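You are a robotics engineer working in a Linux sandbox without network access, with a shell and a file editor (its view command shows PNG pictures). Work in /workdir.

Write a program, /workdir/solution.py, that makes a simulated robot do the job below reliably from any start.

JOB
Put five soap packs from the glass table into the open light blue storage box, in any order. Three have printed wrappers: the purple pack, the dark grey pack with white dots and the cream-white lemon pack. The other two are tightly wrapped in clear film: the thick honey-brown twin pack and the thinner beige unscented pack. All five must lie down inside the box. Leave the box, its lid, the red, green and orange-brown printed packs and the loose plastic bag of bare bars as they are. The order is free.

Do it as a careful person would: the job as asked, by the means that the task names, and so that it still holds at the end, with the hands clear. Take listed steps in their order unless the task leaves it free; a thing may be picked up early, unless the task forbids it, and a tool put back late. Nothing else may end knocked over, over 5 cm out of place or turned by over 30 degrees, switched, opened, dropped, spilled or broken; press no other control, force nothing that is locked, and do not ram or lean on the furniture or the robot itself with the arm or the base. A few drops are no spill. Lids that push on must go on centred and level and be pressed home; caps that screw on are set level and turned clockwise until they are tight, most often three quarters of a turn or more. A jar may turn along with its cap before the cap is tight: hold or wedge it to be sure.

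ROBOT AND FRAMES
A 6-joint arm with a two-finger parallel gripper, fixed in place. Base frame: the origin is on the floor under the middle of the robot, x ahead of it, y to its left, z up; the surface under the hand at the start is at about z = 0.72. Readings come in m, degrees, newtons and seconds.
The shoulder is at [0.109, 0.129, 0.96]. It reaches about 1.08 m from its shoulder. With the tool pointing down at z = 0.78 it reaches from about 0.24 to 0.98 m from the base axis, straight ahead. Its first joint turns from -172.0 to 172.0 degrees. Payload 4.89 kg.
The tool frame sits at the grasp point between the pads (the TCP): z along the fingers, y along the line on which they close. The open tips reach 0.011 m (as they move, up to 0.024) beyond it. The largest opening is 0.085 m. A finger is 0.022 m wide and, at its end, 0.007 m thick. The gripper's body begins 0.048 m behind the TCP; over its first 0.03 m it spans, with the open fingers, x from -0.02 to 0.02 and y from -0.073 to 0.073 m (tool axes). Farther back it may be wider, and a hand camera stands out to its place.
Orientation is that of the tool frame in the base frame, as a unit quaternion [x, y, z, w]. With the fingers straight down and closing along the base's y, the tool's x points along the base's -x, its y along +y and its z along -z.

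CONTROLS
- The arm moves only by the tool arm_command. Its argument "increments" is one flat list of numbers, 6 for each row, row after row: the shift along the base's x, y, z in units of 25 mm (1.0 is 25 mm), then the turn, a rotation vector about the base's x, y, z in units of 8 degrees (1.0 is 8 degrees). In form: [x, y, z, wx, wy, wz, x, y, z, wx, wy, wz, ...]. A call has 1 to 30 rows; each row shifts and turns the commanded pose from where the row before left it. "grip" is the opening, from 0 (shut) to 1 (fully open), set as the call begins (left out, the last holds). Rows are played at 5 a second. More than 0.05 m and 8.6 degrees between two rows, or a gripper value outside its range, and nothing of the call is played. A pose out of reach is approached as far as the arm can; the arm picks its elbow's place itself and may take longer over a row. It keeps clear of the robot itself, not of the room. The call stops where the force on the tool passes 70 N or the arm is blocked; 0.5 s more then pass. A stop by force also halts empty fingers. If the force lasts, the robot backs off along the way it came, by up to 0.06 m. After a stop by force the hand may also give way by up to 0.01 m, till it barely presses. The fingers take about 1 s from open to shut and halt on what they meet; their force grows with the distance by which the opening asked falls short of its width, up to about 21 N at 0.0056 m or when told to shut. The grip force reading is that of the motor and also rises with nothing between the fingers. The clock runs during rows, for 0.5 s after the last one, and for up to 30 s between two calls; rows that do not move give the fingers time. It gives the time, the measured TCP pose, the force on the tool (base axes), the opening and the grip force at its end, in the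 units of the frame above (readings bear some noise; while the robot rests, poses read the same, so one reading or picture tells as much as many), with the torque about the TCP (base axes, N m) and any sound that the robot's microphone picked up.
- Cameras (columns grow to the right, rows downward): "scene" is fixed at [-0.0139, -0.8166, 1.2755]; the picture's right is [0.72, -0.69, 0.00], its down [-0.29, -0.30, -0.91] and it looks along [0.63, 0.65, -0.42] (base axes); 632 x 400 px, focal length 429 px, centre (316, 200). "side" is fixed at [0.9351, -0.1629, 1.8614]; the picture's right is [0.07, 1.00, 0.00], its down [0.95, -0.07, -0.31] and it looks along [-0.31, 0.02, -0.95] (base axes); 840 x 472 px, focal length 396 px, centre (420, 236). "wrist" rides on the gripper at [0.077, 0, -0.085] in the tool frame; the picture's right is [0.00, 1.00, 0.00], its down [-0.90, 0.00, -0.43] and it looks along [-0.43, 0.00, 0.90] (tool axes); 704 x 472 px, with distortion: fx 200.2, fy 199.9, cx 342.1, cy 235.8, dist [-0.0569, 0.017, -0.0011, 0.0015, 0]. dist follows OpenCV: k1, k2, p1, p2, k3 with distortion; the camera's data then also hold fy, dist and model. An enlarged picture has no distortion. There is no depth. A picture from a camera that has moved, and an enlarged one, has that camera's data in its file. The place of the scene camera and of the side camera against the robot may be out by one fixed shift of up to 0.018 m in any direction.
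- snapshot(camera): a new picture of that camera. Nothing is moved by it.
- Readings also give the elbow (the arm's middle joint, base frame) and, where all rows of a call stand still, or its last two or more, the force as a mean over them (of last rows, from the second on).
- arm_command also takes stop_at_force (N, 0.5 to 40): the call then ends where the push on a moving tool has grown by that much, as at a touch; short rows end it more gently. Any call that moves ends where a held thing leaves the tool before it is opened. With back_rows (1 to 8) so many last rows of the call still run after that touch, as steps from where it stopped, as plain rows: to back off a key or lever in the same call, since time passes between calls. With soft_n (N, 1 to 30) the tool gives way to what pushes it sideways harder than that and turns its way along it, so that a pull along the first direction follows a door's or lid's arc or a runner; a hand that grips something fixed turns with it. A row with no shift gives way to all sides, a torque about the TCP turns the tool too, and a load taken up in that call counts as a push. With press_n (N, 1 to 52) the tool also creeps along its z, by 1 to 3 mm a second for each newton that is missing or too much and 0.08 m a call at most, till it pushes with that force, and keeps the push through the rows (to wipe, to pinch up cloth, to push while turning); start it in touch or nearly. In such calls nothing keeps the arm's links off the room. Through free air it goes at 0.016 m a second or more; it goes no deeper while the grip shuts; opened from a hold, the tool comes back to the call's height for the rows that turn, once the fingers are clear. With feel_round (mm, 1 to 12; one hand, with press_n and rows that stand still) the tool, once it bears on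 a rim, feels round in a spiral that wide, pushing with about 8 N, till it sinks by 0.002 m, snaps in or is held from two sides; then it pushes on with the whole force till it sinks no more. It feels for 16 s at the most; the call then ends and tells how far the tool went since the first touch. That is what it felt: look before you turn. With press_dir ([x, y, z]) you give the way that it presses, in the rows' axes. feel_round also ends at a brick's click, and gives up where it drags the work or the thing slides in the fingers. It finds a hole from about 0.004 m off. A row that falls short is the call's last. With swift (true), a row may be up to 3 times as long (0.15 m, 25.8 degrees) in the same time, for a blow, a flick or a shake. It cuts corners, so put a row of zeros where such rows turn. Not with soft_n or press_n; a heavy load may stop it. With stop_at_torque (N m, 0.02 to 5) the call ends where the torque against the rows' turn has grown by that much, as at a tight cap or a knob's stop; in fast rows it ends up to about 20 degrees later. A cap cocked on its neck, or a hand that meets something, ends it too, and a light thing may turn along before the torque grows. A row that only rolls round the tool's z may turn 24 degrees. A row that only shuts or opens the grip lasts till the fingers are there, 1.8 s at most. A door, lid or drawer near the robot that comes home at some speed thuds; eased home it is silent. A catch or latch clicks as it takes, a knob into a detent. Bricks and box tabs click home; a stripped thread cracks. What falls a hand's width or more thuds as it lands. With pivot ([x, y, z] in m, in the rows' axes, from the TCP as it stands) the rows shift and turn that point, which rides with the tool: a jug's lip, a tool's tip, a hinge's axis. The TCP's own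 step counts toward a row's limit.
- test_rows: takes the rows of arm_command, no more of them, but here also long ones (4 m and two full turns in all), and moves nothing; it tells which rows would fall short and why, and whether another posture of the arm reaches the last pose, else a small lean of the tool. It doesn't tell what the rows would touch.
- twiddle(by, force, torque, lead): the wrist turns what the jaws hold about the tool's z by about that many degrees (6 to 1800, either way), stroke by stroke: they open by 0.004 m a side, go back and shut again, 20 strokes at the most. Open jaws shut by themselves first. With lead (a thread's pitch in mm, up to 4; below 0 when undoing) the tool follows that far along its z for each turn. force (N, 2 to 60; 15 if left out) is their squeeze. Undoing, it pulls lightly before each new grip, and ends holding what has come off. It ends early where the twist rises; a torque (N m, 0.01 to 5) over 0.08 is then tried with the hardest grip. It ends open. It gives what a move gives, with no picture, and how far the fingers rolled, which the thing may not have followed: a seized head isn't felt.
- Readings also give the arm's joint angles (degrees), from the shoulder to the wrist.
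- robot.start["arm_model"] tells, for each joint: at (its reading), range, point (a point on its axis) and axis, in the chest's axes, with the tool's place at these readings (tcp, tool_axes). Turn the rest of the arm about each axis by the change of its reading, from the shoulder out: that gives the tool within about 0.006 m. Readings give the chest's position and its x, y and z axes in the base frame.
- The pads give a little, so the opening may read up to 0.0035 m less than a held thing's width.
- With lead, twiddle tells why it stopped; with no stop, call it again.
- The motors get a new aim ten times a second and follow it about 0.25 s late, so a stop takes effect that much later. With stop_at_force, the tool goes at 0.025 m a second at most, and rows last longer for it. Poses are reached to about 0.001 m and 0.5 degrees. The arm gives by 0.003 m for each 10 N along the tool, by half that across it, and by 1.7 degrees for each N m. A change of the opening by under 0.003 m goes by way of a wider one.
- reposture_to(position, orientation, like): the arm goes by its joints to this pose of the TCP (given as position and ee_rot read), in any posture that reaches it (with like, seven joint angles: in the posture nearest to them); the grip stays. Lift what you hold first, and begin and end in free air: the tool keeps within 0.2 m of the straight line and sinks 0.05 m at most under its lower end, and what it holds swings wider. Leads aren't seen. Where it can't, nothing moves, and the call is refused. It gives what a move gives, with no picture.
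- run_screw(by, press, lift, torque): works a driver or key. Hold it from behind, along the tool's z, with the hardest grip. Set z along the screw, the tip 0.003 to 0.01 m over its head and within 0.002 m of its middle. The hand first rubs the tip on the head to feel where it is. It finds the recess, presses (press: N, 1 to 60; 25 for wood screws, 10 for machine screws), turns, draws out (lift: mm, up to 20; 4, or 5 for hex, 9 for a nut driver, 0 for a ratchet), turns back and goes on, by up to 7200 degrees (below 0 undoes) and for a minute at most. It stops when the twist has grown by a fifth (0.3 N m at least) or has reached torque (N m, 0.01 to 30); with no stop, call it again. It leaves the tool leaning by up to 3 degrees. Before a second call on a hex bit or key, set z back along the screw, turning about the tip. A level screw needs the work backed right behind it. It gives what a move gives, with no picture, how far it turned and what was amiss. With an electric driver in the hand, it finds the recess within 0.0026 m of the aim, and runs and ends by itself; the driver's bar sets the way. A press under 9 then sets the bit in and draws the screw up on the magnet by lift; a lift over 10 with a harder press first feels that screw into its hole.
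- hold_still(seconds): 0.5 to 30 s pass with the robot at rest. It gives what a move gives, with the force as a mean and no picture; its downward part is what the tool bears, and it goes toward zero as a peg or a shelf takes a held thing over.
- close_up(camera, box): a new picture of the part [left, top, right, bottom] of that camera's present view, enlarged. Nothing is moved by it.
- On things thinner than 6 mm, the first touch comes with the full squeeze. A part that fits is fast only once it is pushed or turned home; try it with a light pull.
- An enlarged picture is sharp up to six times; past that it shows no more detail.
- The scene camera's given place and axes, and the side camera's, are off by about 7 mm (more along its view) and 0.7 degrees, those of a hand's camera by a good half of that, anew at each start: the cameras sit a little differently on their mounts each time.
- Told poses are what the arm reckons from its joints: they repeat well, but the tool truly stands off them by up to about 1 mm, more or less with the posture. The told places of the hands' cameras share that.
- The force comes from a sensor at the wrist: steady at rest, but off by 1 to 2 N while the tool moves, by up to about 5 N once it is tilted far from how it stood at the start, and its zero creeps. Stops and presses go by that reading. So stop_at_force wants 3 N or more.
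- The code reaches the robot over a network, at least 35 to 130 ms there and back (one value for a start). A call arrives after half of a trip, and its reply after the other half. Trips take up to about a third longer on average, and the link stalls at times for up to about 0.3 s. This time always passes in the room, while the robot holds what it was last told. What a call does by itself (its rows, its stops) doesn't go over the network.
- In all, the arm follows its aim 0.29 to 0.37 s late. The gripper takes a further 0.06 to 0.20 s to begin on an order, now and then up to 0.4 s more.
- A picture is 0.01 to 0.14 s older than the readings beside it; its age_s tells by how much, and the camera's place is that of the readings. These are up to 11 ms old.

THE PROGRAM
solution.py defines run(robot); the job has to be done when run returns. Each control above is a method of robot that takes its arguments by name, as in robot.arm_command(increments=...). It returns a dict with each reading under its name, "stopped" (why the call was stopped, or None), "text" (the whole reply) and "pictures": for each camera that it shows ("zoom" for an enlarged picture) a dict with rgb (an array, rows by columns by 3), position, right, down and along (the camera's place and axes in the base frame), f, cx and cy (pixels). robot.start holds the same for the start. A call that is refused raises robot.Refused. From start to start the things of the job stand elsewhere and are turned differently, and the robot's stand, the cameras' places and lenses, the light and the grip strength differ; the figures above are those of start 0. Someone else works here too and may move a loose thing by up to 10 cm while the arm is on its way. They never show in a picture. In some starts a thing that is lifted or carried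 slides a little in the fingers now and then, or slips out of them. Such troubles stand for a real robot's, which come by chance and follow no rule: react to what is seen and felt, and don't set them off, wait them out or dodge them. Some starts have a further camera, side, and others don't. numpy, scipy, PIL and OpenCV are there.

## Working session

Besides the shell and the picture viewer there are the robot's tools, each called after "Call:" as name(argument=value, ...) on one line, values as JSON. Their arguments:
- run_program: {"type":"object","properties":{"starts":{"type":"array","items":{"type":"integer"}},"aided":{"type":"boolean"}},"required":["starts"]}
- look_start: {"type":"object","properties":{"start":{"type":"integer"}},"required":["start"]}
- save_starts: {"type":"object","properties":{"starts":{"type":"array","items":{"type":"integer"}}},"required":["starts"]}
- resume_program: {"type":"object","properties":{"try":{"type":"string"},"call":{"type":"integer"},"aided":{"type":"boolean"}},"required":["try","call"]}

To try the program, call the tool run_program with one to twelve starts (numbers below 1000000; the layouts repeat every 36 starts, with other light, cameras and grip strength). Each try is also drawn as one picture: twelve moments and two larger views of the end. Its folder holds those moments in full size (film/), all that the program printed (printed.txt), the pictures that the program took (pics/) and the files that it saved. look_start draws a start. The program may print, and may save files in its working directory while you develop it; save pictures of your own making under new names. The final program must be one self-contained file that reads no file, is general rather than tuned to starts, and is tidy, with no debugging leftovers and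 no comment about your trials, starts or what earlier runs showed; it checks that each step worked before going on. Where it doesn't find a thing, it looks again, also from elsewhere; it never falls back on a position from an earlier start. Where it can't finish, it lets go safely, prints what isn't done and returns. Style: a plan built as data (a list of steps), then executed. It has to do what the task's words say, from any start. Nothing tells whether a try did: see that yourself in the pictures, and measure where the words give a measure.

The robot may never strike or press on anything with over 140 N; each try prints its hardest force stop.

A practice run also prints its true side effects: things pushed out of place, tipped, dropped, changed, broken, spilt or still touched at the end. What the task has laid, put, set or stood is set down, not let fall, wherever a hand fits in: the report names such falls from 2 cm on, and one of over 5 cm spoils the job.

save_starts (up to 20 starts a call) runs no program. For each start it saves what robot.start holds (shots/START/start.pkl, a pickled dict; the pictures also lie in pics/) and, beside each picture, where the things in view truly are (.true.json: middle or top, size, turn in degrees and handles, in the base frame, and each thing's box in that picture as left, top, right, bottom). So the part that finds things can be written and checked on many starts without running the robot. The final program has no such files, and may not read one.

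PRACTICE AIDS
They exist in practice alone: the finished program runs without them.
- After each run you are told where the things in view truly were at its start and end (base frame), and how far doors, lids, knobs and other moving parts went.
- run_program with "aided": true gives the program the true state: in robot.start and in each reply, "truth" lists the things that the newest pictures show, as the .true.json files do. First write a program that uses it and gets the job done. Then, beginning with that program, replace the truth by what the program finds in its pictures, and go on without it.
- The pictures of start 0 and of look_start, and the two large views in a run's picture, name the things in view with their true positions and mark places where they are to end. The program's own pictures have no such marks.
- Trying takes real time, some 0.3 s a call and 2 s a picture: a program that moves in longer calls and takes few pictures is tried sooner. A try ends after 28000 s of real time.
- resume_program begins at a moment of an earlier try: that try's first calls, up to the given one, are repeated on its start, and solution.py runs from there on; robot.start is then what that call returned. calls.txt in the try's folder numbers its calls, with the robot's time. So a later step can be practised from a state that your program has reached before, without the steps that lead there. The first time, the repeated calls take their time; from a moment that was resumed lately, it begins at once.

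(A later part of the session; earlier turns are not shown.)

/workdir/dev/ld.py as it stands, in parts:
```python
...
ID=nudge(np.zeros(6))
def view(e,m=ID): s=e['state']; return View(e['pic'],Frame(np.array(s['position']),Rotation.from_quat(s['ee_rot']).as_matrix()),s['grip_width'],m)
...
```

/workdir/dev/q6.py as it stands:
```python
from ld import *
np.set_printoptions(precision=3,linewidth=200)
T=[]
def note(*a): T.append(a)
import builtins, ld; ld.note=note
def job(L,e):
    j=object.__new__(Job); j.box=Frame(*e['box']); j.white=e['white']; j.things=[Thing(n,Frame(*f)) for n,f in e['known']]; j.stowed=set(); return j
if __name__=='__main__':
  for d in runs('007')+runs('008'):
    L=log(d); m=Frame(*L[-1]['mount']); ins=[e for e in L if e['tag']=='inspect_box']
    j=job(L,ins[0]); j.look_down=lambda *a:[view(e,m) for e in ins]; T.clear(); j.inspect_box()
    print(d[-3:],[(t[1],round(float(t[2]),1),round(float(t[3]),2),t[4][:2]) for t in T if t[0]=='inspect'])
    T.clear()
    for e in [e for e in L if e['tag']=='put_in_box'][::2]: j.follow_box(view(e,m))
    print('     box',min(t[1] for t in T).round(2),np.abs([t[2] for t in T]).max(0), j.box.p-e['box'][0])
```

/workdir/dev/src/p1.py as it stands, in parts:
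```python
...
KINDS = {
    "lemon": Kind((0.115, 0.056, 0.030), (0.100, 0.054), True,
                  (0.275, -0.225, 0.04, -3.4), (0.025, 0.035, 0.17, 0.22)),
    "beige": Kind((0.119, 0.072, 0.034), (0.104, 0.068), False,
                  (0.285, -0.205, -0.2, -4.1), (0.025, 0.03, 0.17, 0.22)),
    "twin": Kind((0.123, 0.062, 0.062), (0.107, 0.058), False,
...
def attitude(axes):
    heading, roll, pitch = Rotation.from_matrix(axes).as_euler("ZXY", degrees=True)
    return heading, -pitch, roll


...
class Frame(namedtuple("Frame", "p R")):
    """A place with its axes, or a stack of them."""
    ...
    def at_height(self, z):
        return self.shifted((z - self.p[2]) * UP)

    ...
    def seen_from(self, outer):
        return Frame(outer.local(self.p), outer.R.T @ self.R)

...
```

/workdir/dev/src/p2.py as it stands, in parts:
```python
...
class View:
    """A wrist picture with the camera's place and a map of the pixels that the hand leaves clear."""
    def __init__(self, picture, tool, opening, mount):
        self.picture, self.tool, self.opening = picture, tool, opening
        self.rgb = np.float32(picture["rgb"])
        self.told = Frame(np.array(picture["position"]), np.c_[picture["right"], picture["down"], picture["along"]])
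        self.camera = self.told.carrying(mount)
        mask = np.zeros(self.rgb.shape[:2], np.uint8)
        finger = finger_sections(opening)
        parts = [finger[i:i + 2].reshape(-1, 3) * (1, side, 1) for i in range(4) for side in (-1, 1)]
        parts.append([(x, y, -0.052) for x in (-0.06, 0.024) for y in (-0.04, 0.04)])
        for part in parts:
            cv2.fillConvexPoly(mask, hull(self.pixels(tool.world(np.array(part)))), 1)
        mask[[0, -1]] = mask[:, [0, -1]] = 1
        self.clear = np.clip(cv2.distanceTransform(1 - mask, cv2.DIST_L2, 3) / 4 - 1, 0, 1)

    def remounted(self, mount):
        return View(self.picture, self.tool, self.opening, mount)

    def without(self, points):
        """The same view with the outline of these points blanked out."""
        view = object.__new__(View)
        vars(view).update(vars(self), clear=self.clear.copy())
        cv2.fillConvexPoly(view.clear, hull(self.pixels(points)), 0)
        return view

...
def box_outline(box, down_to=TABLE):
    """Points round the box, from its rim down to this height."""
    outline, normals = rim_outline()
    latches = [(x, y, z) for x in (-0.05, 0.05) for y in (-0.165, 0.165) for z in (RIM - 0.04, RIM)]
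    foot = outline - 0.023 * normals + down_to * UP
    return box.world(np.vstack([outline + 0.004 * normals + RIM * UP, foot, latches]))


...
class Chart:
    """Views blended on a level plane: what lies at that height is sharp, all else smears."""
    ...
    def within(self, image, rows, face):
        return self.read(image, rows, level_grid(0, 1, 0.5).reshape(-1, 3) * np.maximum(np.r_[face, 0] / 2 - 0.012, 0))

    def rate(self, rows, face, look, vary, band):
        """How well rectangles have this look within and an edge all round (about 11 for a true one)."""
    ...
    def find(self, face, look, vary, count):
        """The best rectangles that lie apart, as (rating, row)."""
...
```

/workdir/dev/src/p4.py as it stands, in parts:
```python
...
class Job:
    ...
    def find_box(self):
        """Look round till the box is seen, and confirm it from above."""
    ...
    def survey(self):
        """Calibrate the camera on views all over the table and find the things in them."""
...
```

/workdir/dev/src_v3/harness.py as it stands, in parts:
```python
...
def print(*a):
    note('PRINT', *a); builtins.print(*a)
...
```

View /workdir/dev/a.png

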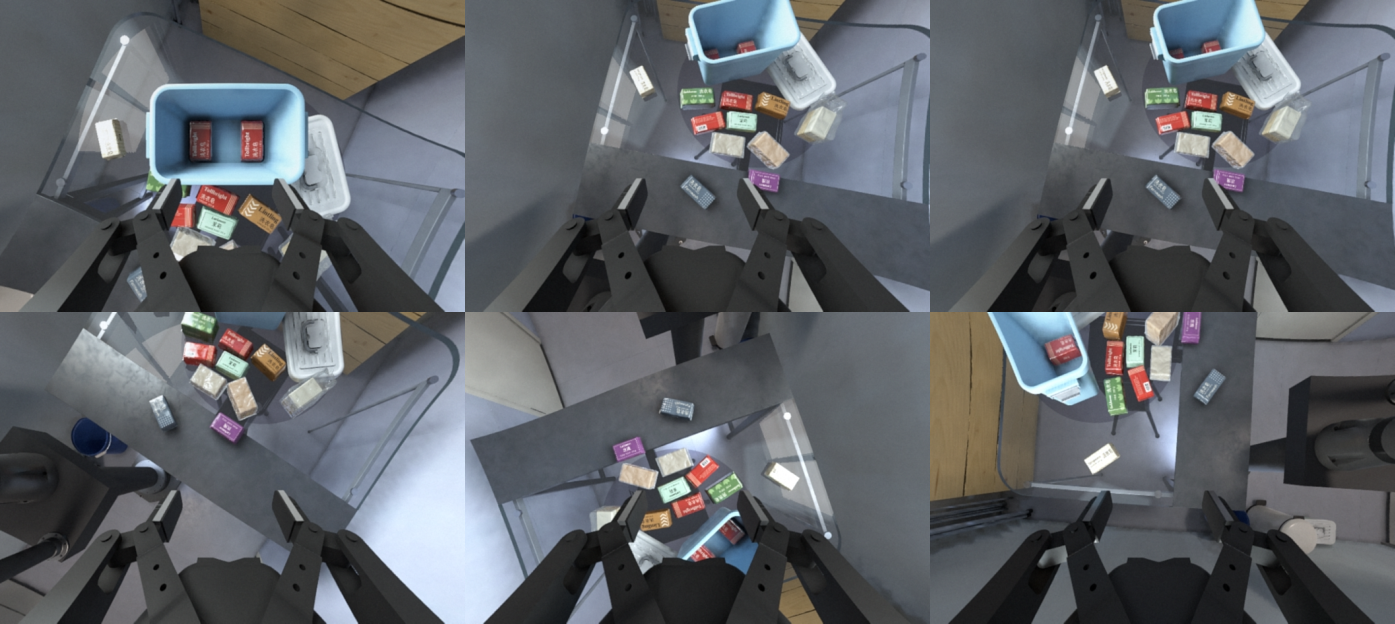

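```bash
cd /workdir/dev; cat > rp.py <<'E'
from q6 import *
import json,glob
def pics(d):
    out=[]
    for f in sorted(glob.glob(d+'/pics/*_wrist.png'))[1:]:
        out.append(f)
    return out
def load(f,m=ID):
    p=json.load(open(f[:-4]+'.json')); p['rgb']=cv2.imread(f)[:,:,::-1].copy()
    cam=Frame(np.array(p['position']),np.c_[p['right'],p['down'],p['along']])
    tool=Frame(cam.p+cam.R@INV.p,cam.R@INV.R)
    return View(p,tool,0.085,m)
_e=log('/workdir/runs/015_start169')[0]; _v=view(_e); INV=_v.tool.seen_from(_v.told)
class FakeArm:
    def __init__(s,files): s.files=list(files); s.mount=ID; s.tool=load(s.files[0]).tool; s.hold=None; s.n=0
    def move(s,*a,**k): pass
    def look(s): v=load(s.files[s.n],s.mount); s.tool=v.tool; s.n+=1; return v
def replay(d):
    j=object.__new__(Job); j.arm=FakeArm(pics(d)); j.box=j.white=None; j.things=[]; j.homes=[]; j.stowed=set(); j.failed=[]; j.shunned=[]
    return j
if __name__=='__main__':
    j=replay('/workdir/runs/017_start50037'); j.find_box(); print('white',j.white); j.survey(); print(j.white,[(t.name,t.frame.p[:2]) for t in j.things], j.arm.n)
    views=[v.remounted(j.arm.mount).without(box_outline(j.box)) for v in j.views]
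    c=Chart(views,np.array([.815,.083,.75]),.2); row=np.array([[.815,.083,-143]]); K=KINDS['lemon']
    print('look',np.median(c.within(c.look,row,K.face)[0],0)-j.white,K.look,K.vary, c.within(c.look,row,K.face)[0].std(0)); print(c.rate(row,K.face,j.white+K.look,K.vary,.004), c.find(K.face,j.white+K.look,K.vary,3))
    for t in j.things:
        c=Chart(views,t.frame.at_height(t.top).p,.1); row=np.r_[t.frame.p[:2],attitude(t.frame.R)[0]][None];K=KINDS[t.name]
        print(t.name,(np.median(c.within(c.look,row,K.face)[0],0)-j.white-K.look)/K.vary,c.rate(row,K.face,j.white+K.look,K.vary,.004))
E
python rp.py
```

```text
white [-0.215  0.071  5.385  0.   ]
[-0.248  0.145  5.545 -0.009] [('red', array([ 0.7 , -0.18])), ('mint', array([ 0.724, -0.3  ])), ('red', array([ 0.795, -0.269])), ('green', array([ 0.781, -0.13 ])), ('orange', array([ 0.802, -0.402])), ('purple', array([ 0.531, -0.411])), ('grey', array([ 0.456, -0.193])), ('beige', array([ 0.633, -0.266])), ('twin', array([ 0.635, -0.399])), ('bag', array([0.801, 0.084]))] 7
look [ 0.241 -0.159 -0.039 -3.961] (0.275, -0.225, 0.04, -3.4) (0.025, 0.035, 0.17, 0.22) [0.002 0.006 0.027 0.455]
[6.761] [(np.float64(8.766612205917554), array([ 0.813,  0.085, 37.665])), (np.float64(-1.763282437262868), array([ 0.814,  0.082, 80.558]))]
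red [ 0.315 -0.976  0.101 -0.1  ] [12.408]
mint [ 0.176  0.32   0.185 -0.261] [13.852]
red [ 0.107 -0.393 -0.507  0.939] [12.398]
green [-0.424 -0.444  0.375  0.041] [12.51]
orange [-0.004 -1.502 -0.351 -0.312] [11.825]
purple [0.008 0.639 0.044 0.027] [12.667]
grey [-0.994  0.001 -0.134 -0.221] [10.433]
beige [-1.476  0.026 -0.121 -0.521] [10.437]
twin [-1.648  0.272 -0.054  0.129] [9.378]
bag [0.108 0.388 0.197 0.917] [9.169]
```

```bash
cd /workdir/runs/017_start50037; python - <<'E'
import cv2,glob,numpy as np,json
f=sorted(glob.glob('pics/*wrist.png'))
P=[json.load(open(x[:-4]+'.json'))['position'] for x in f]
idx=[i for i in range(len(f)-48,len(f)) if np.hypot(P[i][0]-.953,P[i][1]+.23)<.16]
print(len(f),idx)
sel=idx[-27:][::1]
ims=[]
for i in sel[-24:]:
    a=cv2.resize(cv2.imread(f[i])[60:360,170:530],None,fx=.62,fy=.62,interpolation=cv2.INTER_AREA); cv2.putText(a,str(i),(3,14),0,.5,(0,255,255)); ims.append(a)
while len(ims)%6: ims.append(ims[0]*0)
cv2.imwrite('/workdir/dev/a.png',np.vstack([np.hstack(ims[i:i+6]) for i in range(0,len(ims),6)]))
E
```

```text
180 [133, 134, 135, 136, 151, 152, 153, 157, 158, 159, 163, 164, 165, 169, 170, 171, 175, 176, 177, 178, 179]
```

View /workdir/dev/a.png

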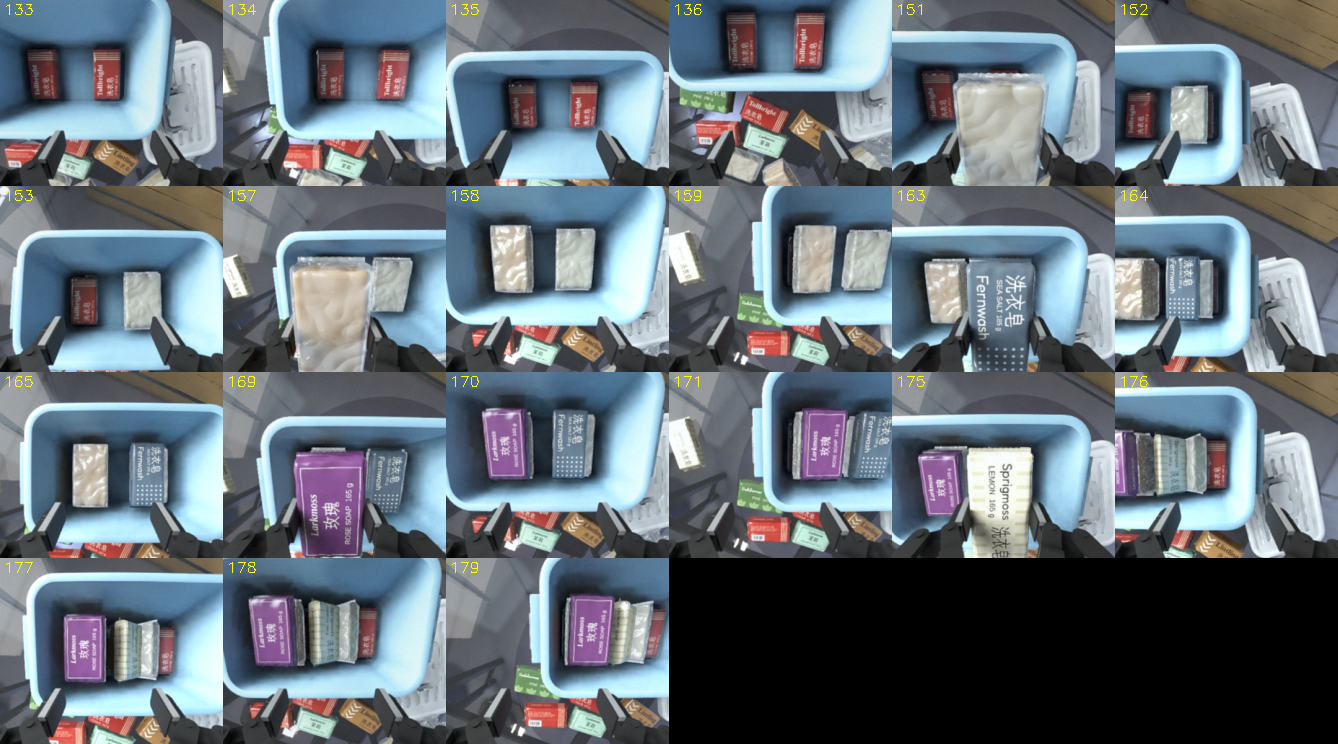

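```bash
cd /workdir; md5sum solution.py; wc -l dev/src/*.py; cat dev/src/p1.py
```

```text
a8efd158c8161f906da884140382b456  solution.py
   27 dev/src/drop.py
   33 dev/src/harness.py
    3 dev/src/only.py
  261 dev/src/p1.py
  372 dev/src/p2.py
  291 dev/src/p3.py
  403 dev/src/p4.py
 1390 total
"""Put five soap packs into the light blue storage box, guided by the wrist camera.

The program finds the box and the packs in its own pictures and then works through
PLAN. Every pack is measured before it is gripped and again in the box; one that
has been moved, has slipped or lies badly is looked for and taken anew.
Lengths are in metres and angles in degrees, in the base frame unless noted.
"""
from collections import namedtuple

import cv2
import numpy as np
from scipy import ndimage
from scipy.optimize import least_squares
from scipy.spatial.transform import Rotation

TABLE = 0.72
FLOOR, RIM = TABLE + 0.003, TABLE + 0.15  # of the box
RIM_HALF = np.array([0.095, 0.145])  # the box's x runs across it, away from the robot
RIM_WIDTH, RIM_CORNER, WALL_SLOPE = 0.011, 0.04, 0.136

# size: length, width, thickness. face: the part of the top that shows in a picture.
# look: ln(R/G), ln(B/G) and ln(brightness), each less that of the box's rim, and
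# ln(strength of the print). vary: how much light and camera change these.
Kind = namedtuple("Kind", "size face crimped look vary")
KINDS = {
    "lemon": Kind((0.115, 0.056, 0.030), (0.100, 0.054), True,
                  (0.275, -0.225, 0.04, -3.4), (0.025, 0.035, 0.17, 0.22)),
    "beige": Kind((0.119, 0.072, 0.034), (0.104, 0.068), False,
                  (0.285, -0.205, -0.2, -4.1), (0.025, 0.03, 0.17, 0.22)),
    "twin": Kind((0.123, 0.062, 0.062), (0.107, 0.058), False,
                 (0.372, -0.272, -0.28, -4.15), (0.025, 0.03, 0.17, 0.25)),
    "grey": Kind((0.119, 0.056, 0.032), (0.103, 0.053), True,
                 (0.18, -0.075, -0.52, -3.5), (0.03, 0.035, 0.22, 0.2)),
    "purple": Kind((0.109, 0.062, 0.029), (0.098, 0.059), True,
                   (0.57, 0.18, -0.57, -3.25), (0.07, 0.07, 0.2, 0.35)),
    "red": Kind((0.115, 0.058, 0.035), (0.102, 0.055), True,
                (0.8, -0.195, -0.57, -3.15), (0.14, 0.04, 0.2, 0.4)),
    "green": Kind((0.123, 0.060, 0.044), (0.108, 0.056), True,
                  (0.03, -0.39, -0.6, -3.15), (0.05, 0.06, 0.2, 0.35)),
    "mint": Kind((0.109, 0.062, 0.029), (0.098, 0.059), True,
                 (0.07, -0.22, -0.19, -3.35), (0.03, 0.035, 0.17, 0.35)),
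    "orange": Kind((0.115, 0.058, 0.040), (0.102, 0.055), True,
                   (0.48, -0.43, -0.6, -3.2), (0.05, 0.06, 0.2, 0.35)),
    "bag": Kind((0.140, 0.085, 0.060), (0.100, 0.056), False,
                (0.237, -0.168, -0.16, -4.4), (0.025, 0.03, 0.17, 0.25)),
}

BOX_LIGHT = np.array([-0.07, 0.055, -0.15, 0.35])  # added to a look by the blue walls
BOX_VARY = np.array([1.2, 1.2, 1.6, 2.0])

SHOULDER = np.array([0.06, 0.0, 0.96])  # on the axis of the first joint
CAMERA = np.array([0.077, 0.0, -0.085])  # in the tool frame
WIDEST = 0.085
FLIP = np.diag([1.0, -1.0, -1.0])
UP = np.array([0.0, 0.0, 1.0])


# ---------------------------------------------------------------- geometry

def wrap(angle, period=360.0):
    return (angle + period / 2) % period - period / 2


def unit(vector):
    return vector / np.linalg.norm(vector, axis=-1, keepdims=True)


def vectors(*parts):
    return np.stack(np.broadcast_arrays(*parts), -1).astype(float)


def beyond(value, limit):
    """By how much the value exceeds the limit, or zero."""
    return np.maximum(value - limit, 0.0)


def turn(heading, pitch=0.0, roll=0.0):
    """Axes whose x points along the heading, raised by the pitch."""
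    return Rotation.from_euler("ZXY", vectors(heading, roll, -pitch), degrees=True).as_matrix()


def attitude(axes):
    heading, roll, pitch = Rotation.from_matrix(axes).as_euler("ZXY", degrees=True)
    return heading, -pitch, roll


def bearing(point):
    return np.degrees(np.arctan2(point[1] - SHOULDER[1], point[0] - SHOULDER[0]))


def polar(radius, angle, z):
    return np.r_[(SHOULDER + turn(angle) @ [radius, 0, 0])[:2], z]


def apart(a, b):
    """Level distance between two points."""
    return np.linalg.norm(a[..., :2] - b[..., :2], axis=-1)


class Frame(namedtuple("Frame", "p R")):
    """A place with its axes, or a stack of them."""

    def world(self, points):
        return self.p[..., None, :] + points @ np.swapaxes(self.R, -1, -2)

    def local(self, points):
        return (points - self.p) @ self.R

    def shifted(self, by):
        return Frame(self.p + by, self.R)

    def at_height(self, z):
        return self.shifted((z - self.p[2]) * UP)

    def carrying(self, inner):
        return Frame(self.p + self.R @ inner.p, self.R @ inner.R)

    def seen_from(self, outer):
        return Frame(outer.local(self.p), outer.R.T @ self.R)

    def pick(self, index):
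        return Frame(self.p[index], self.R[index])


def tool_frame(place, heading, pitch=0.0, roll=0.0):
    """Fingers down, the camera's side toward the heading, the tips leaning that way by the pitch."""
    return Frame(place, turn(heading, pitch, roll) @ FLIP)


class Thing(namedtuple("Thing", "name frame")):
    """A block of a known kind; its x runs along its length and its z through its thickness."""

    @property
    def half(self):
        return np.array(KINDS[self.name].size) / 2

    @property
    def corners(self):
        return self.frame.world(self.half * [(x, y, z) for x in (-1, 1) for y in (-1, 1) for z in (-1, 1)])

    @property
    def top(self):
        return self.corners[:, 2].max()

    @property
    def tilt(self):
        """Angle from lying on a broadest face."""
        broad = np.abs(self.frame.R[2, self.half == self.half.min()]).max()
        return np.degrees(np.arccos(min(broad, 1.0)))

    def distance(self, points):
        out = np.abs(self.frame.local(points)) - self.half
        return np.linalg.norm(np.maximum(out, 0), axis=-1) + np.minimum(out.max(-1), 0)

    def heights(self, points):
        """Height of the upper surface over points at z = 0; zero beside the block."""
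        start, way = self.frame.local(points), self.frame.R[2] + 1e-9
        ends = np.stack([(-self.half - start) / way, (self.half - start) / way])
        enter, leave = ends.min(0).max(-1), ends.max(0).min(-1)
        return np.where(enter < leave, leave, 0.0)


def lying(name, xy, heading, on=TABLE):
    return Thing(name, Frame(np.r_[xy[:2], on + KINDS[name].size[2] / 2], turn(heading)))


def room_in_box(box, points):
    """Level distance from points to the inside of the wall; negative outside."""
    local = box.local(points)
    corner = RIM_CORNER - RIM_WIDTH
    out = np.abs(local[..., :2]) - (RIM_HALF - RIM_CORNER) + WALL_SLOPE * beyond(RIM, points[..., 2:])
    return corner - np.linalg.norm(np.maximum(out, 0), axis=-1) - np.minimum(out.max(-1), 0)


def distance_to_wall(box, points):
    room = room_in_box(box, points)
    at_latch = np.abs(box.local(points)[..., 0]) < 0.06
    side = np.maximum(room, -room - np.where(at_latch, 0.04, 0.025))
    over = points[..., 2] - RIM
    return np.where(over > 0, np.hypot(np.maximum(side, 0), over), side)


def rim_outline():
    """Points on the outer edge of the rim, away from the latches, and their outward normals."""
    arc = np.radians(np.arange(7.5, 90, 15))
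    normals = np.vstack([vectors(np.cos(arc), np.sin(arc), 0), np.tile([1, 0, 0], (10, 1))])
    x, y = RIM_HALF - RIM_CORNER
    centres = vectors(x, np.r_[np.full(len(arc), y), np.linspace(0.005, y, 10)], 0)
    mirrors = np.array([(1, 1, 1), (1, -1, 1), (-1, 1, 1), (-1, -1, 1)])[:, None]
    return ((centres + RIM_CORNER * normals) * mirrors).reshape(-1, 3), (normals * mirrors).reshape(-1, 3)


def climb(score, start, spread, rounds=8, crowd=120):
    """Maximise score, which rates rows of parameters, by the cross-entropy method."""
    random = np.random.default_rng(0)
    best = mean = np.array(start, float)
    cover = np.diag(np.square(np.array(spread, float)))
    for _ in range(rounds):
        rows = np.vstack([best, mean, random.multivariate_normal(mean, cover, crowd, method="eigh")])
        values = score(rows)
        elite = rows[np.argsort(-values)[:crowd // 8]]
        cover = 0.35 * cover + 0.65 * (elite - mean).T @ (elite - mean) / len(elite)
        mean, best = elite.mean(0), elite[0]
    return best, values.max()


# ---------------------------------------------------------------- the robot's shape

def tip_reach(opening):
    """How far the fingertips stand beyond the TCP."""
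    return 0.011 + 0.010 * np.sqrt(beyond(1, np.square(opening / WIDEST)))


def finger_sections(opening):
    """Corners of the cross-sections of one finger from its tip back, in the tool frame."""
    pad, tip = opening / 2, tip_reach(opening)
    sections = [(0.011, pad, pad + 0.007, tip), (0.011, pad, pad + 0.0105, tip - 0.007),
                (0.011, pad, pad + 0.012, tip - 0.036), (0.015, pad, pad + 0.029, tip - 0.043),
                (0.018, 0.005, 0.067, -0.085)]
    return np.array([[(side * x, y, z) for side in (-1, 1) for y in (inner, outer)] for x, inner, outer, z in sections])


def hand_points(opening):
    """Points on the outer edges of fingers, body and camera, in the tool frame."""
    outer = finger_sections(opening)[:, 1::2]
    lines = [(outer[0], outer[1], 2), (outer[1], outer[2], 4), (outer[3], outer[4], 5),
             ((-0.052, 0.016, -0.077), (-0.052, 0.016, -0.112), 5),
             ((0.066, 0.013, -0.074), (0.089, 0.013, -0.083), 3),
             ((0.089, 0.013, -0.083), (0.095, 0.013, -0.105), 4)]
    for angle in np.radians(np.arange(15, 180, 30)):
        x, y = 0.039 * np.cos(angle), 0.039 * np.sin(angle)
        lines.append(((x, y, -0.085), (x, y, -0.17), 8))
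    half = np.vstack([np.linspace(a, b, count).reshape(-1, 3) for a, b, count in lines])
    return np.vstack([half, half * (1, -1, 1)])


def posture(tool):
    """Distance from shoulder to wrist, the wrist's lead over the first axis, and joints 1 and 6."""
    along, across = tool.R[..., 2], tool.R[..., 0]
    wrist = tool.p - 0.242 * along - SHOULDER
    radius = np.hypot(wrist[..., 0], wrist[..., 1])
    first = np.arctan2(wrist[..., 1], wrist[..., 0]) - np.arcsin(np.minimum(1, 0.134 / radius))
    side = vectors(-np.sin(first), np.cos(first), 0)
    link = unit(np.cross(side, along))
    last = np.arctan2((np.cross(link, across) * along).sum(-1), (link * across).sum(-1))
    stretch = np.linalg.norm(wrist + 0.1 * link - 0.134 * side, axis=-1)
    return stretch, radius, np.degrees(first), np.degrees(last)


def strain(tool):
    """By how much a pose lies outside what the arm reaches with ease."""
    stretch, radius, _, last = posture(tool)
    return beyond(stretch, 0.810) + beyond(0.17, stretch) + beyond(0.22, radius) + beyond(np.abs(last), 168) / 500


def within_reach(tool):
    """The pose, drawn in toward the shoulder where the arm is too short for it."""
    inward = unit((SHOULDER - tool.p) * (1, 1, 0))
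    for _ in range(3):
        tool = tool.shifted(inward * beyond(posture(tool)[0], 0.813)[..., None])
    return tool
```

```bash
cd /workdir; cat dev/src/p2.py
```

```text
# ---------------------------------------------------------------- pictures

def blur(image, sigma):
    return cv2.GaussianBlur(image, (0, 0), sigma)


def shades(rgb):
    """ln(R/G), ln(B/G) and ln(brightness): a change of light only adds to these."""
    red, green, blue = np.moveaxis(np.log(np.float32(rgb) + 4), -1, 0)
    return np.stack([red - green, blue - green, (red + green + blue) / 3], -1)


def lookup(image, columns_rows):
    return cv2.remap(image, np.float32(columns_rows), None, cv2.INTER_LINEAR)


def hull(columns_rows):
    return cv2.convexHull(np.int32(np.round(columns_rows)))


def level_grid(centre, half, step):
    x, y = (np.arange(-reach, reach + step / 2, step) for reach in np.broadcast_to(half, 2))
    return centre + vectors(x, y[:, None], 0)


class View:
    """A wrist picture with the camera's place and a map of the pixels that the hand leaves clear."""

    def __init__(self, picture, tool, opening, mount):
        self.picture, self.tool, self.opening = picture, tool, opening
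        self.rgb = np.float32(picture["rgb"])
        self.told = Frame(np.array(picture["position"]), np.c_[picture["right"], picture["down"], picture["along"]])
        self.camera = self.told.carrying(mount)
        mask = np.zeros(self.rgb.shape[:2], np.uint8)
        finger = finger_sections(opening)
        parts = [finger[i:i + 2].reshape(-1, 3) * (1, side, 1) for i in range(4) for side in (-1, 1)]
        parts.append([(x, y, -0.052) for x in (-0.06, 0.024) for y in (-0.04, 0.04)])
        for part in parts:
            cv2.fillConvexPoly(mask, hull(self.pixels(tool.world(np.array(part)))), 1)
        mask[[0, -1]] = mask[:, [0, -1]] = 1
        self.clear = np.clip(cv2.distanceTransform(1 - mask, cv2.DIST_L2, 3) / 4 - 1, 0, 1)

    def remounted(self, mount):
        return View(self.picture, self.tool, self.opening, mount)

    def without(self, points):
        """The same view with the outline of these points blanked out."""
        view = object.__new__(View)
        vars(view).update(vars(self), clear=self.clear.copy())
        cv2.fillConvexPoly(view.clear, hull(self.pixels(points)), 0)
        return view

    def pixels(self, points):
        x, y, z = np.moveaxis(self.camera.local(points), -1, 0)
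        z = np.maximum(z, 0.4 * np.hypot(x, y) + 1e-6)
        x, y, lens = x / z, y / z, self.picture
        k1, k2, p1, p2, k3 = lens["dist"]
        r2 = x * x + y * y
        gain = 1 + r2 * (k1 + r2 * (k2 + r2 * k3))
        return np.stack([lens["cx"] - 0.5 + lens["f"] * (x * gain + 2 * p1 * x * y + p2 * (r2 + 2 * x * x)),
                         lens["cy"] - 0.5 + lens["fy"] * (y * gain + p1 * (r2 + 2 * y * y) + 2 * p2 * x * y)], -1)

    def rays(self, pixels):
        """Directions in the camera's own axes."""
        lens = self.picture
        matrix = np.array([[lens["f"], 0, lens["cx"] - 0.5], [0, lens["fy"], lens["cy"] - 0.5], [0, 0, 1]])
        flat = cv2.undistortPointsIter(np.float64(pixels)[:, None], matrix, np.float64(lens["dist"]),
                                       None, None, (3, 20, 1e-6))[:, 0]
        return unit(vectors(*flat.T, 1))

    def sample(self, points, image):
        pixels = self.pixels(points)
        return lookup(image, pixels), lookup(self.clear, pixels)


def nudge(change):
    """The frame for a shift and a rotation vector in degrees, or a stack of them."""
    return Frame(change[..., :3], Rotation.from_rotvec(change[..., 3:], degrees=True).as_matrix())


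def calibrate(views):
    """The camera's true place against the told one: rays to the same feature must meet."""
    sift = cv2.SIFT_create(1500, contrastThreshold=0.015, enable_precise_upscale=True)
    features = []
    for index, view in enumerate(views):
        mask = cv2.erode(np.uint8(view.clear), np.ones((21, 21), np.uint8))
        keys, codes = sift.detectAndCompute(cv2.cvtColor(np.uint8(view.rgb), cv2.COLOR_RGB2GRAY), mask)
        if len(keys) > 2:
            features.append((index, keys, view.rays([key.pt for key in keys]), np.sqrt(codes / codes.sum(1)[:, None])))
    pairs = [(i, j, rays[best.queryIdx], rays2[best.trainIdx], keys[best.queryIdx].size + keys2[best.trainIdx].size)
             for i, keys, rays, codes in features for j, keys2, rays2, codes2 in features
             if j < i and apart(views[i].told.p, views[j].told.p) > 0.05
             for best, second in cv2.BFMatcher().knnMatch(codes, codes2, k=2) if best.distance < 0.8 * second.distance]
    change, usual = np.zeros(6), np.array([0.004, 0.004, 0.009, 0.35, 0.35, 0.35])
    if len(pairs) < 50:
        return nudge(change)
    one, two, rays, rays2, sizes = map(np.array, zip(*pairs))
    told = Frame(np.array([view.told.p for view in views]), np.array([view.told.R for view in views]))

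    def misses(change):
        eyes, axes = told.carrying(nudge(change))
        a, b = np.einsum("nij,nj->ni", axes[one], rays), np.einsum("nij,nj->ni", axes[two], rays2)
        base = eyes[two] - eyes[one]
        slope = np.linalg.norm(np.hstack([np.cross(a, base), np.cross(b, base)]), axis=1)
        return (np.cross(a, b) * base).sum(1) / slope / (1 + 0.075 * sizes)

    for tolerance in np.repeat([0.008, 0.003, 0.0012], 5):
        trust = 1 / (1 + (misses(change) / tolerance) ** 2)
        change = least_squares(lambda c: np.r_[trust * misses(c) / 0.002, c / usual], change, x_scale=usual).x
    return nudge(change)


# ---------------------------------------------------------------- seeing the box

def fit_box(view, guess, reach=0.0):
    """The box whose rim best matches the picture, and the match (about 0.6 for a true one)."""
    outline, normals = rim_outline()
    shade = shades(blur(view.rgb, 0.6))
    blue, light = shade @ np.float32([-4, 1, 1]), shade[..., 2] / 0.3

    def step(rows, image, inset, band):
        rims = Frame(rows[:, :3], turn(rows[:, 3]))
        (inner, clear), (outer, clear2) = (view.sample(rims.world(outline + (side * band - inset) * normals), image)
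                                           for side in (-1, 1))
        seen = clear * clear2
        return (np.tanh(inner - outer) * seen).sum(1) / np.maximum(seen.sum(1), 0.6 * len(outline))

    def match(rows, bands, inner_share=0.0):
        total = sum((1 - inner_share) * step(rows, blue, 0, band) for band in bands)
        if inner_share:
            total -= sum(inner_share * step(rows, light, RIM_WIDTH, band) for band in bands)
        return total / len(bands) - 100 * (rows[:, 2] - RIM) ** 2

    row = np.r_[guess.p[:2], RIM, attitude(guess.R)[0]]
    if reach:
        shifts = np.arange(-reach, reach + 0.001, 0.015)
        rows = row + np.stack(np.meshgrid(shifts, shifts, 0, np.arange(-90, 90, 7.5)), -1).reshape(-1, 4)
        row = rows[np.argmax(match(rows, (0.006, 0.014, 0.025)))]
    row, _ = climb(lambda rows: match(rows, (0.004, 0.008, 0.014)), row, (0.01, 0.01, 0.002, 4), 6)
    row, value = climb(lambda rows: match(rows, (0.0015, 0.004), 0.4), row, (0.003, 0.003, 0.004, 1.5), 10)
    outward = bearing(row)
    return Frame(np.r_[row[:2], 0], turn(outward + wrap(row[3] - outward, 180))), value


def spot_box(view):
    """Try the largest light blue patches of a picture as the box."""
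    shade = shades(blur(view.rgb, 1.0))
    shade -= np.median(shade[view.clear > 0], 0)
    blue = (shade[..., 0] < -0.13) & (shade[..., 1] > -0.03) & (shade[..., 2] > 0)
    _, _, stats, centres = cv2.connectedComponentsWithStats(np.uint8(blue))
    fits = [(None, 0.0)]
    for label in 1 + np.argsort(-stats[1:, cv2.CC_STAT_AREA])[:3]:
        eye, ray = view.camera.p, view.camera.R @ view.rays(centres[[label]])[0]
        if ray[2] < -0.2:
            fits.append(fit_box(view, Frame(eye + ray * (RIM - 0.03 - eye[2]) / ray[2], np.eye(3)), 0.09))
    return max(fits, key=lambda fit: fit[1])


def rim_shade(view, box):
    outline, normals = rim_outline()
    rgb, clear = view.sample(box.world(outline - RIM_WIDTH / 2 * normals + RIM * UP)[None], view.rgb)
    return np.median(shades(rgb[clear > 0.9]), 0)


def box_outline(box, down_to=TABLE):
    """Points round the box, from its rim down to this height."""
    outline, normals = rim_outline()
    latches = [(x, y, z) for x in (-0.05, 0.05) for y in (-0.165, 0.165) for z in (RIM - 0.04, RIM)]
    foot = outline - 0.023 * normals + down_to * UP
    return box.world(np.vstack([outline + 0.004 * normals + RIM * UP, foot, latches]))


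# ---------------------------------------------------------------- seeing the packs

class Chart:
    """Views blended on a level plane: what lies at that height is sharp, all else smears."""

    CELL = 0.0025

    def __init__(self, views, centre, half):
        points = level_grid(centre, half, self.CELL / 2)
        total, weight = np.float32(0), np.float32(1e-9)
        for view in views:
            rgb, clear = view.sample(points, view.rgb)
            way = points - view.camera.p
            share = np.float32(cv2.blur(clear, (9, 9)) * clear * way[..., 2] ** 4 / (way * way).sum(-1) ** 3)
            total, weight = total + share[..., None] * rgb, weight + share
        rgb, weight = (cv2.resize(image, None, fx=0.5, fy=0.5, interpolation=cv2.INTER_AREA)
                       for image in (total / weight[..., None], weight))
        self.origin, self.level = points[0, 0, :2] + self.CELL / 4, centre[2]
        self.seen = cv2.erode(np.minimum(weight / 0.3, 1), np.ones((5, 5), np.uint8))
        self.shade = shades(blur(rgb, 0.5))
        detail = np.abs(blur(self.shade[..., 2], 1.0) - blur(self.shade[..., 2], 2.0))
        self.look = np.dstack([shades(blur(rgb, 1.5)), np.log(blur(detail, 1.5) + 0.003)])

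    def read(self, image, rows, points):
        """Values at points of rectangles that are given as rows of x, y and heading."""
        places = Frame(vectors(rows[:, 0], rows[:, 1], 0), turn(rows[:, 2])).world(points)
        return lookup(image, (places[..., :2] - self.origin) / self.CELL)

    def within(self, image, rows, face):
        return self.read(image, rows, level_grid(0, 1, 0.5).reshape(-1, 3) * np.maximum(np.r_[face, 0] / 2 - 0.012, 0))

    def rate(self, rows, face, look, vary, band):
        """How well rectangles have this look within and an edge all round (about 11 for a true one)."""
        half = np.r_[face, 0] / 2
        normals = np.repeat([(1, 0, 0), (-1, 0, 0), (0, 1, 0), (0, -1, 0)], 6, 0)
        border = half * (normals + np.tile(np.linspace(-0.8, 0.8, 6), 4)[:, None] * np.abs(normals[:, [1, 0, 2]]))
        seen = self.within(self.seen, rows, face)
        off = (self.within(self.look, rows, face) - look) / vary * seen[..., None]
        odd = (off[..., :3] ** 2).mean(1).sum(1) + np.median(off[..., 3], 1) ** 2
        inner, outer = border - band * normals, border + band * normals
        step = self.read(self.shade, rows, inner) - self.read(self.shade, rows, outer)
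        step *= (self.read(self.seen, rows, inner) * self.read(self.seen, rows, outer))[..., None]
        edges = np.linalg.norm(step.reshape(-1, 8, 3, 3).mean(2) * (3, 3, 1), axis=-1)
        return np.log(np.clip(edges, 0.03, 0.6) / 0.1).sum(1) - odd / 2 - 12 * (1 - seen.mean(1))

    def find(self, face, look, vary, count):
        """The best rectangles that lie apart, as (rating, row)."""
        odd = (((cv2.blur(self.look, (11, 11)) - look) / vary) ** 2).sum(-1) + 100 * (1 - self.seen)
        odd = odd[::2, ::2]
        cells = np.argsort(odd, None)[:max(odd.size // 40, 500)]
        y, x = np.unravel_index(cells[odd.ravel()[cells] < 40], odd.shape)
        if not len(x):
            return []
        rows = vectors(2 * self.CELL * x[:, None], 2 * self.CELL * y[:, None], np.arange(0, 180, 12)).reshape(-1, 3)
        rows[:, :2] += self.origin
        values, found = self.rate(rows, face, look, vary, 0.006), []
        while len(found) < count and values.max() > -10:
            row = rows[np.argmax(values)]
            values[apart(rows, row) < 0.045] = -np.inf
            row, value = climb(lambda rows: self.rate(rows, face, look, vary, 0.004), row, (0.004, 0.004, 5), 6, 80)
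            found.append((value, row))
        return found

    def suggest(self, name, look, vary, count, pitch=0.0, roll=0.0):
        """Packs in this attitude whose upper side the chart may show, as (rating, pack)."""
        size, axes = np.r_[KINDS[name].face, KINDS[name].size[2]], np.abs(turn(0, pitch, roll))
        middle = self.level - np.min(size / 2 / (axes[2] + 1e-9))
        if middle - (axes @ size)[2] / 2 < TABLE - 0.008:
            return []
        return [(value, Thing(name, Frame(np.r_[row[:2], middle], turn(row[2], pitch, roll))))
                for value, row in self.find((axes @ size)[:2], look, vary, count)]


class Silhouette:
    """One view of a pack, with a vote in every cell for the pack or for what surrounds it."""

    CELL, BINS = 0.001, 40
    EDGES = np.array([(i + side, (i + 1) % 6 + side) for side in (0, 6) for i in range(6)]
                     + [(i, i + 6) for i in range(6)])

    def __init__(self, view, centre):
        points = level_grid(centre, 0.11, self.CELL)
        self.origin, self.eye = points[0, 0], view.camera.p
        rgb, self.clear = view.sample(points, view.rgb)
        self.shade = shades(blur(rgb, 0.8))
        self.votes = self.sums = np.zeros_like(self.clear)

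    @staticmethod
    def shape(name):
        """Corners of a pack with the crimped ends of its wrapper, where these show."""
        kind = KINDS[name]
        body, width, height = kind.face[0] / 2 - 0.001, kind.size[1] / 2 - 0.001, kind.size[2] / 2
        end = kind.size[0] / 2 if kind.crimped else body + 0.001
        profile = [(end, 0), (body, height), (-body, height), (-end, 0), (-body, -height), (body, -height)]
        return np.array([(x, y, z) for y in (-width, width) for x, z in profile])

    def cells(self, points):
        way = points - self.eye
        level = self.eye[:2] + way[..., :2] * (self.origin[2] - self.eye[2]) / np.minimum(way[..., 2:], -0.01)
        return np.float32((level - self.origin[:2]) / self.CELL)

    def depth(self, corners):
        """How many cells each cell lies within the outline of these corners; negative outside."""
        mask = cv2.fillConvexPoly(np.zeros(self.clear.shape, np.uint8), hull(self.cells(corners)), 1)
        return cv2.distanceTransform(mask, cv2.DIST_L2, 3) - cv2.distanceTransform(1 - mask, cv2.DIST_L2, 3)

    def learn(self, corners, margin):
        """Vote by the colours found inside and around the outline of these corners."""
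        depth = self.depth(corners)
        inside = (self.clear > 0.5) & (depth > margin)
        around = (self.clear > 0.5) & (depth < -margin) & (depth > -25)
        if min(inside.sum(), around.sum()) < 300:
            return
        spread = np.arcsinh((self.shade - np.median(self.shade[inside], 0)) / (0.1, 0.1, 1.5)) * (8, 8, 14)
        cube = (self.BINS,) * 3
        bins = np.ravel_multi_index(np.moveaxis(np.int32(spread + self.BINS / 2), -1, 0), cube, mode="clip")
        own, other = (ndimage.gaussian_filter(np.bincount(bins[part], minlength=self.BINS ** 3).reshape(cube)
                                              / part.sum(), 1.0).ravel()[bins] for part in (inside, around))
        self.votes = np.float32((own - other) / (own + other + 1e-5) * self.clear)
        self.sums = np.cumsum(self.votes, 1) - self.votes / 2

    def sharpness(self, corners, width=8):
        """How well the outline parts the votes next to it: 1 at best, 0 by chance."""
        depth = self.depth(corners)
        band = np.abs(depth) < width
        return (self.votes * np.sign(depth))[band].sum() / max(self.clear[band].sum(), 0.6 * band.sum(), 1)

    def support(self, corners, lines=40):
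        """The area that votes for the pack, less that against it, within each outline of a stack."""
        cells = self.cells(corners)
        low, high = cells[..., 1].min(1, keepdims=True), cells[..., 1].max(1, keepdims=True)
        y = low + (high - low) * (np.arange(lines, dtype=np.float32) + 0.5) / lines
        a, b = cells[:, self.EDGES[:, 0], None], cells[:, self.EDGES[:, 1], None]
        share = (y[:, None] - a[..., 1]) / (b[..., 1] - a[..., 1] + 1e-4)
        x, cut = a[..., 0] + share * (b[..., 0] - a[..., 0]), (share >= 0) & (share <= 1)
        left, right = (cv2.remap(self.sums, end, y, cv2.INTER_LINEAR, borderMode=cv2.BORDER_REPLICATE)
                       for end in (np.where(cut, x, 1e4).min(1), np.where(cut, x, -1e4).max(1)))
        return (right - left).mean(1) * (high - low)[:, 0] * self.CELL ** 2


# The freedoms of a fit: shifts along and turns about the base's axes.
ON_LEVEL = np.array([0.004, 0.004, 0, 0, 0, 4])
ANYHOW = np.array([0.005, 0.005, 0.008, 7, 7, 5])
SHARP = 0.47  # a fit that is sharper than this is a true one

Fit = namedtuple("Fit", "pack support sharpness")


def fit_pack(silhouettes, pack, freedom, learn=True):
    """Move a pack till its outline fits all views."""
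    shape = Silhouette.shape(pack.name) @ pack.frame.R.T

    def corners(changes):
        return nudge(changes).shifted(pack.frame.p).world(shape)

    def support(changes):
        points = corners(changes)
        sunk = beyond(TABLE - 0.004, points[..., 2].min(1))
        return np.mean([each.support(points) for each in silhouettes], 0) / np.prod(KINDS[pack.name].face) - 20 * sunk

    change = np.zeros(6)
    for margin, scale in ((5, 1.0), (3, 0.6), (2, 0.3)):
        if learn:
            for each in silhouettes:
                each.learn(corners(change), margin)
        change, value = climb(support, change, scale * freedom, 7)
    fitted = Frame(pack.frame.p + change[:3], nudge(change).R @ pack.frame.R)
    return Fit(Thing(pack.name, fitted), value, np.mean([each.sharpness(corners(change)) for each in silhouettes]))


def measure(views, pack):
    """Fit a pack to the views; its height and tilt change only if that is clearly better."""
    silhouettes = [Silhouette(view, pack.frame.p) for view in views]
    level = fit_pack(silhouettes, pack, ON_LEVEL)
    free = fit_pack(silhouettes, level.pack, ANYHOW)
    level = fit_pack(silhouettes, level.pack, ON_LEVEL / 2, learn=False)
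    return fit_pack(silhouettes, free.pack, ANYHOW) if free.support > level.support + 0.06 else level


def inventory(views, white, names, centre, half):
    """The things on the table, each place given to the kind that suits it best, and the light's true shade."""
    levels = {name: round(KINDS[name].size[2] - 0.001, 2) for name in names}
    charts = {level: Chart(views, np.r_[centre[:2], TABLE + level], half) for level in set(levels.values())}
    for _ in range(2):
        offers = [(value, name, row) for name in names for value, row in
                  charts[levels[name]].find(KINDS[name].face, white + KINDS[name].look, KINDS[name].vary, 4)]
        things, shifts = [], []
        for value, name, row in sorted(offers, key=lambda offer: -offer[0]):
            thing, chart = lying(name, row, row[2]), charts[levels[name]]
            again = any(other.name == name for other in things)
            if value < 1 or (again and (name != "red" or value < 7)):
                continue
            if all(other.distance(thing.frame.p) > 0.012 for other in things):
                things.append(thing)
                shifts.append(np.median(chart.within(chart.look, row[None], KINDS[name].face)[0], 0) - KINDS[name].look)
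        if len(shifts) >= 5:
            white = np.median(shifts, 0)
    return things, white
```

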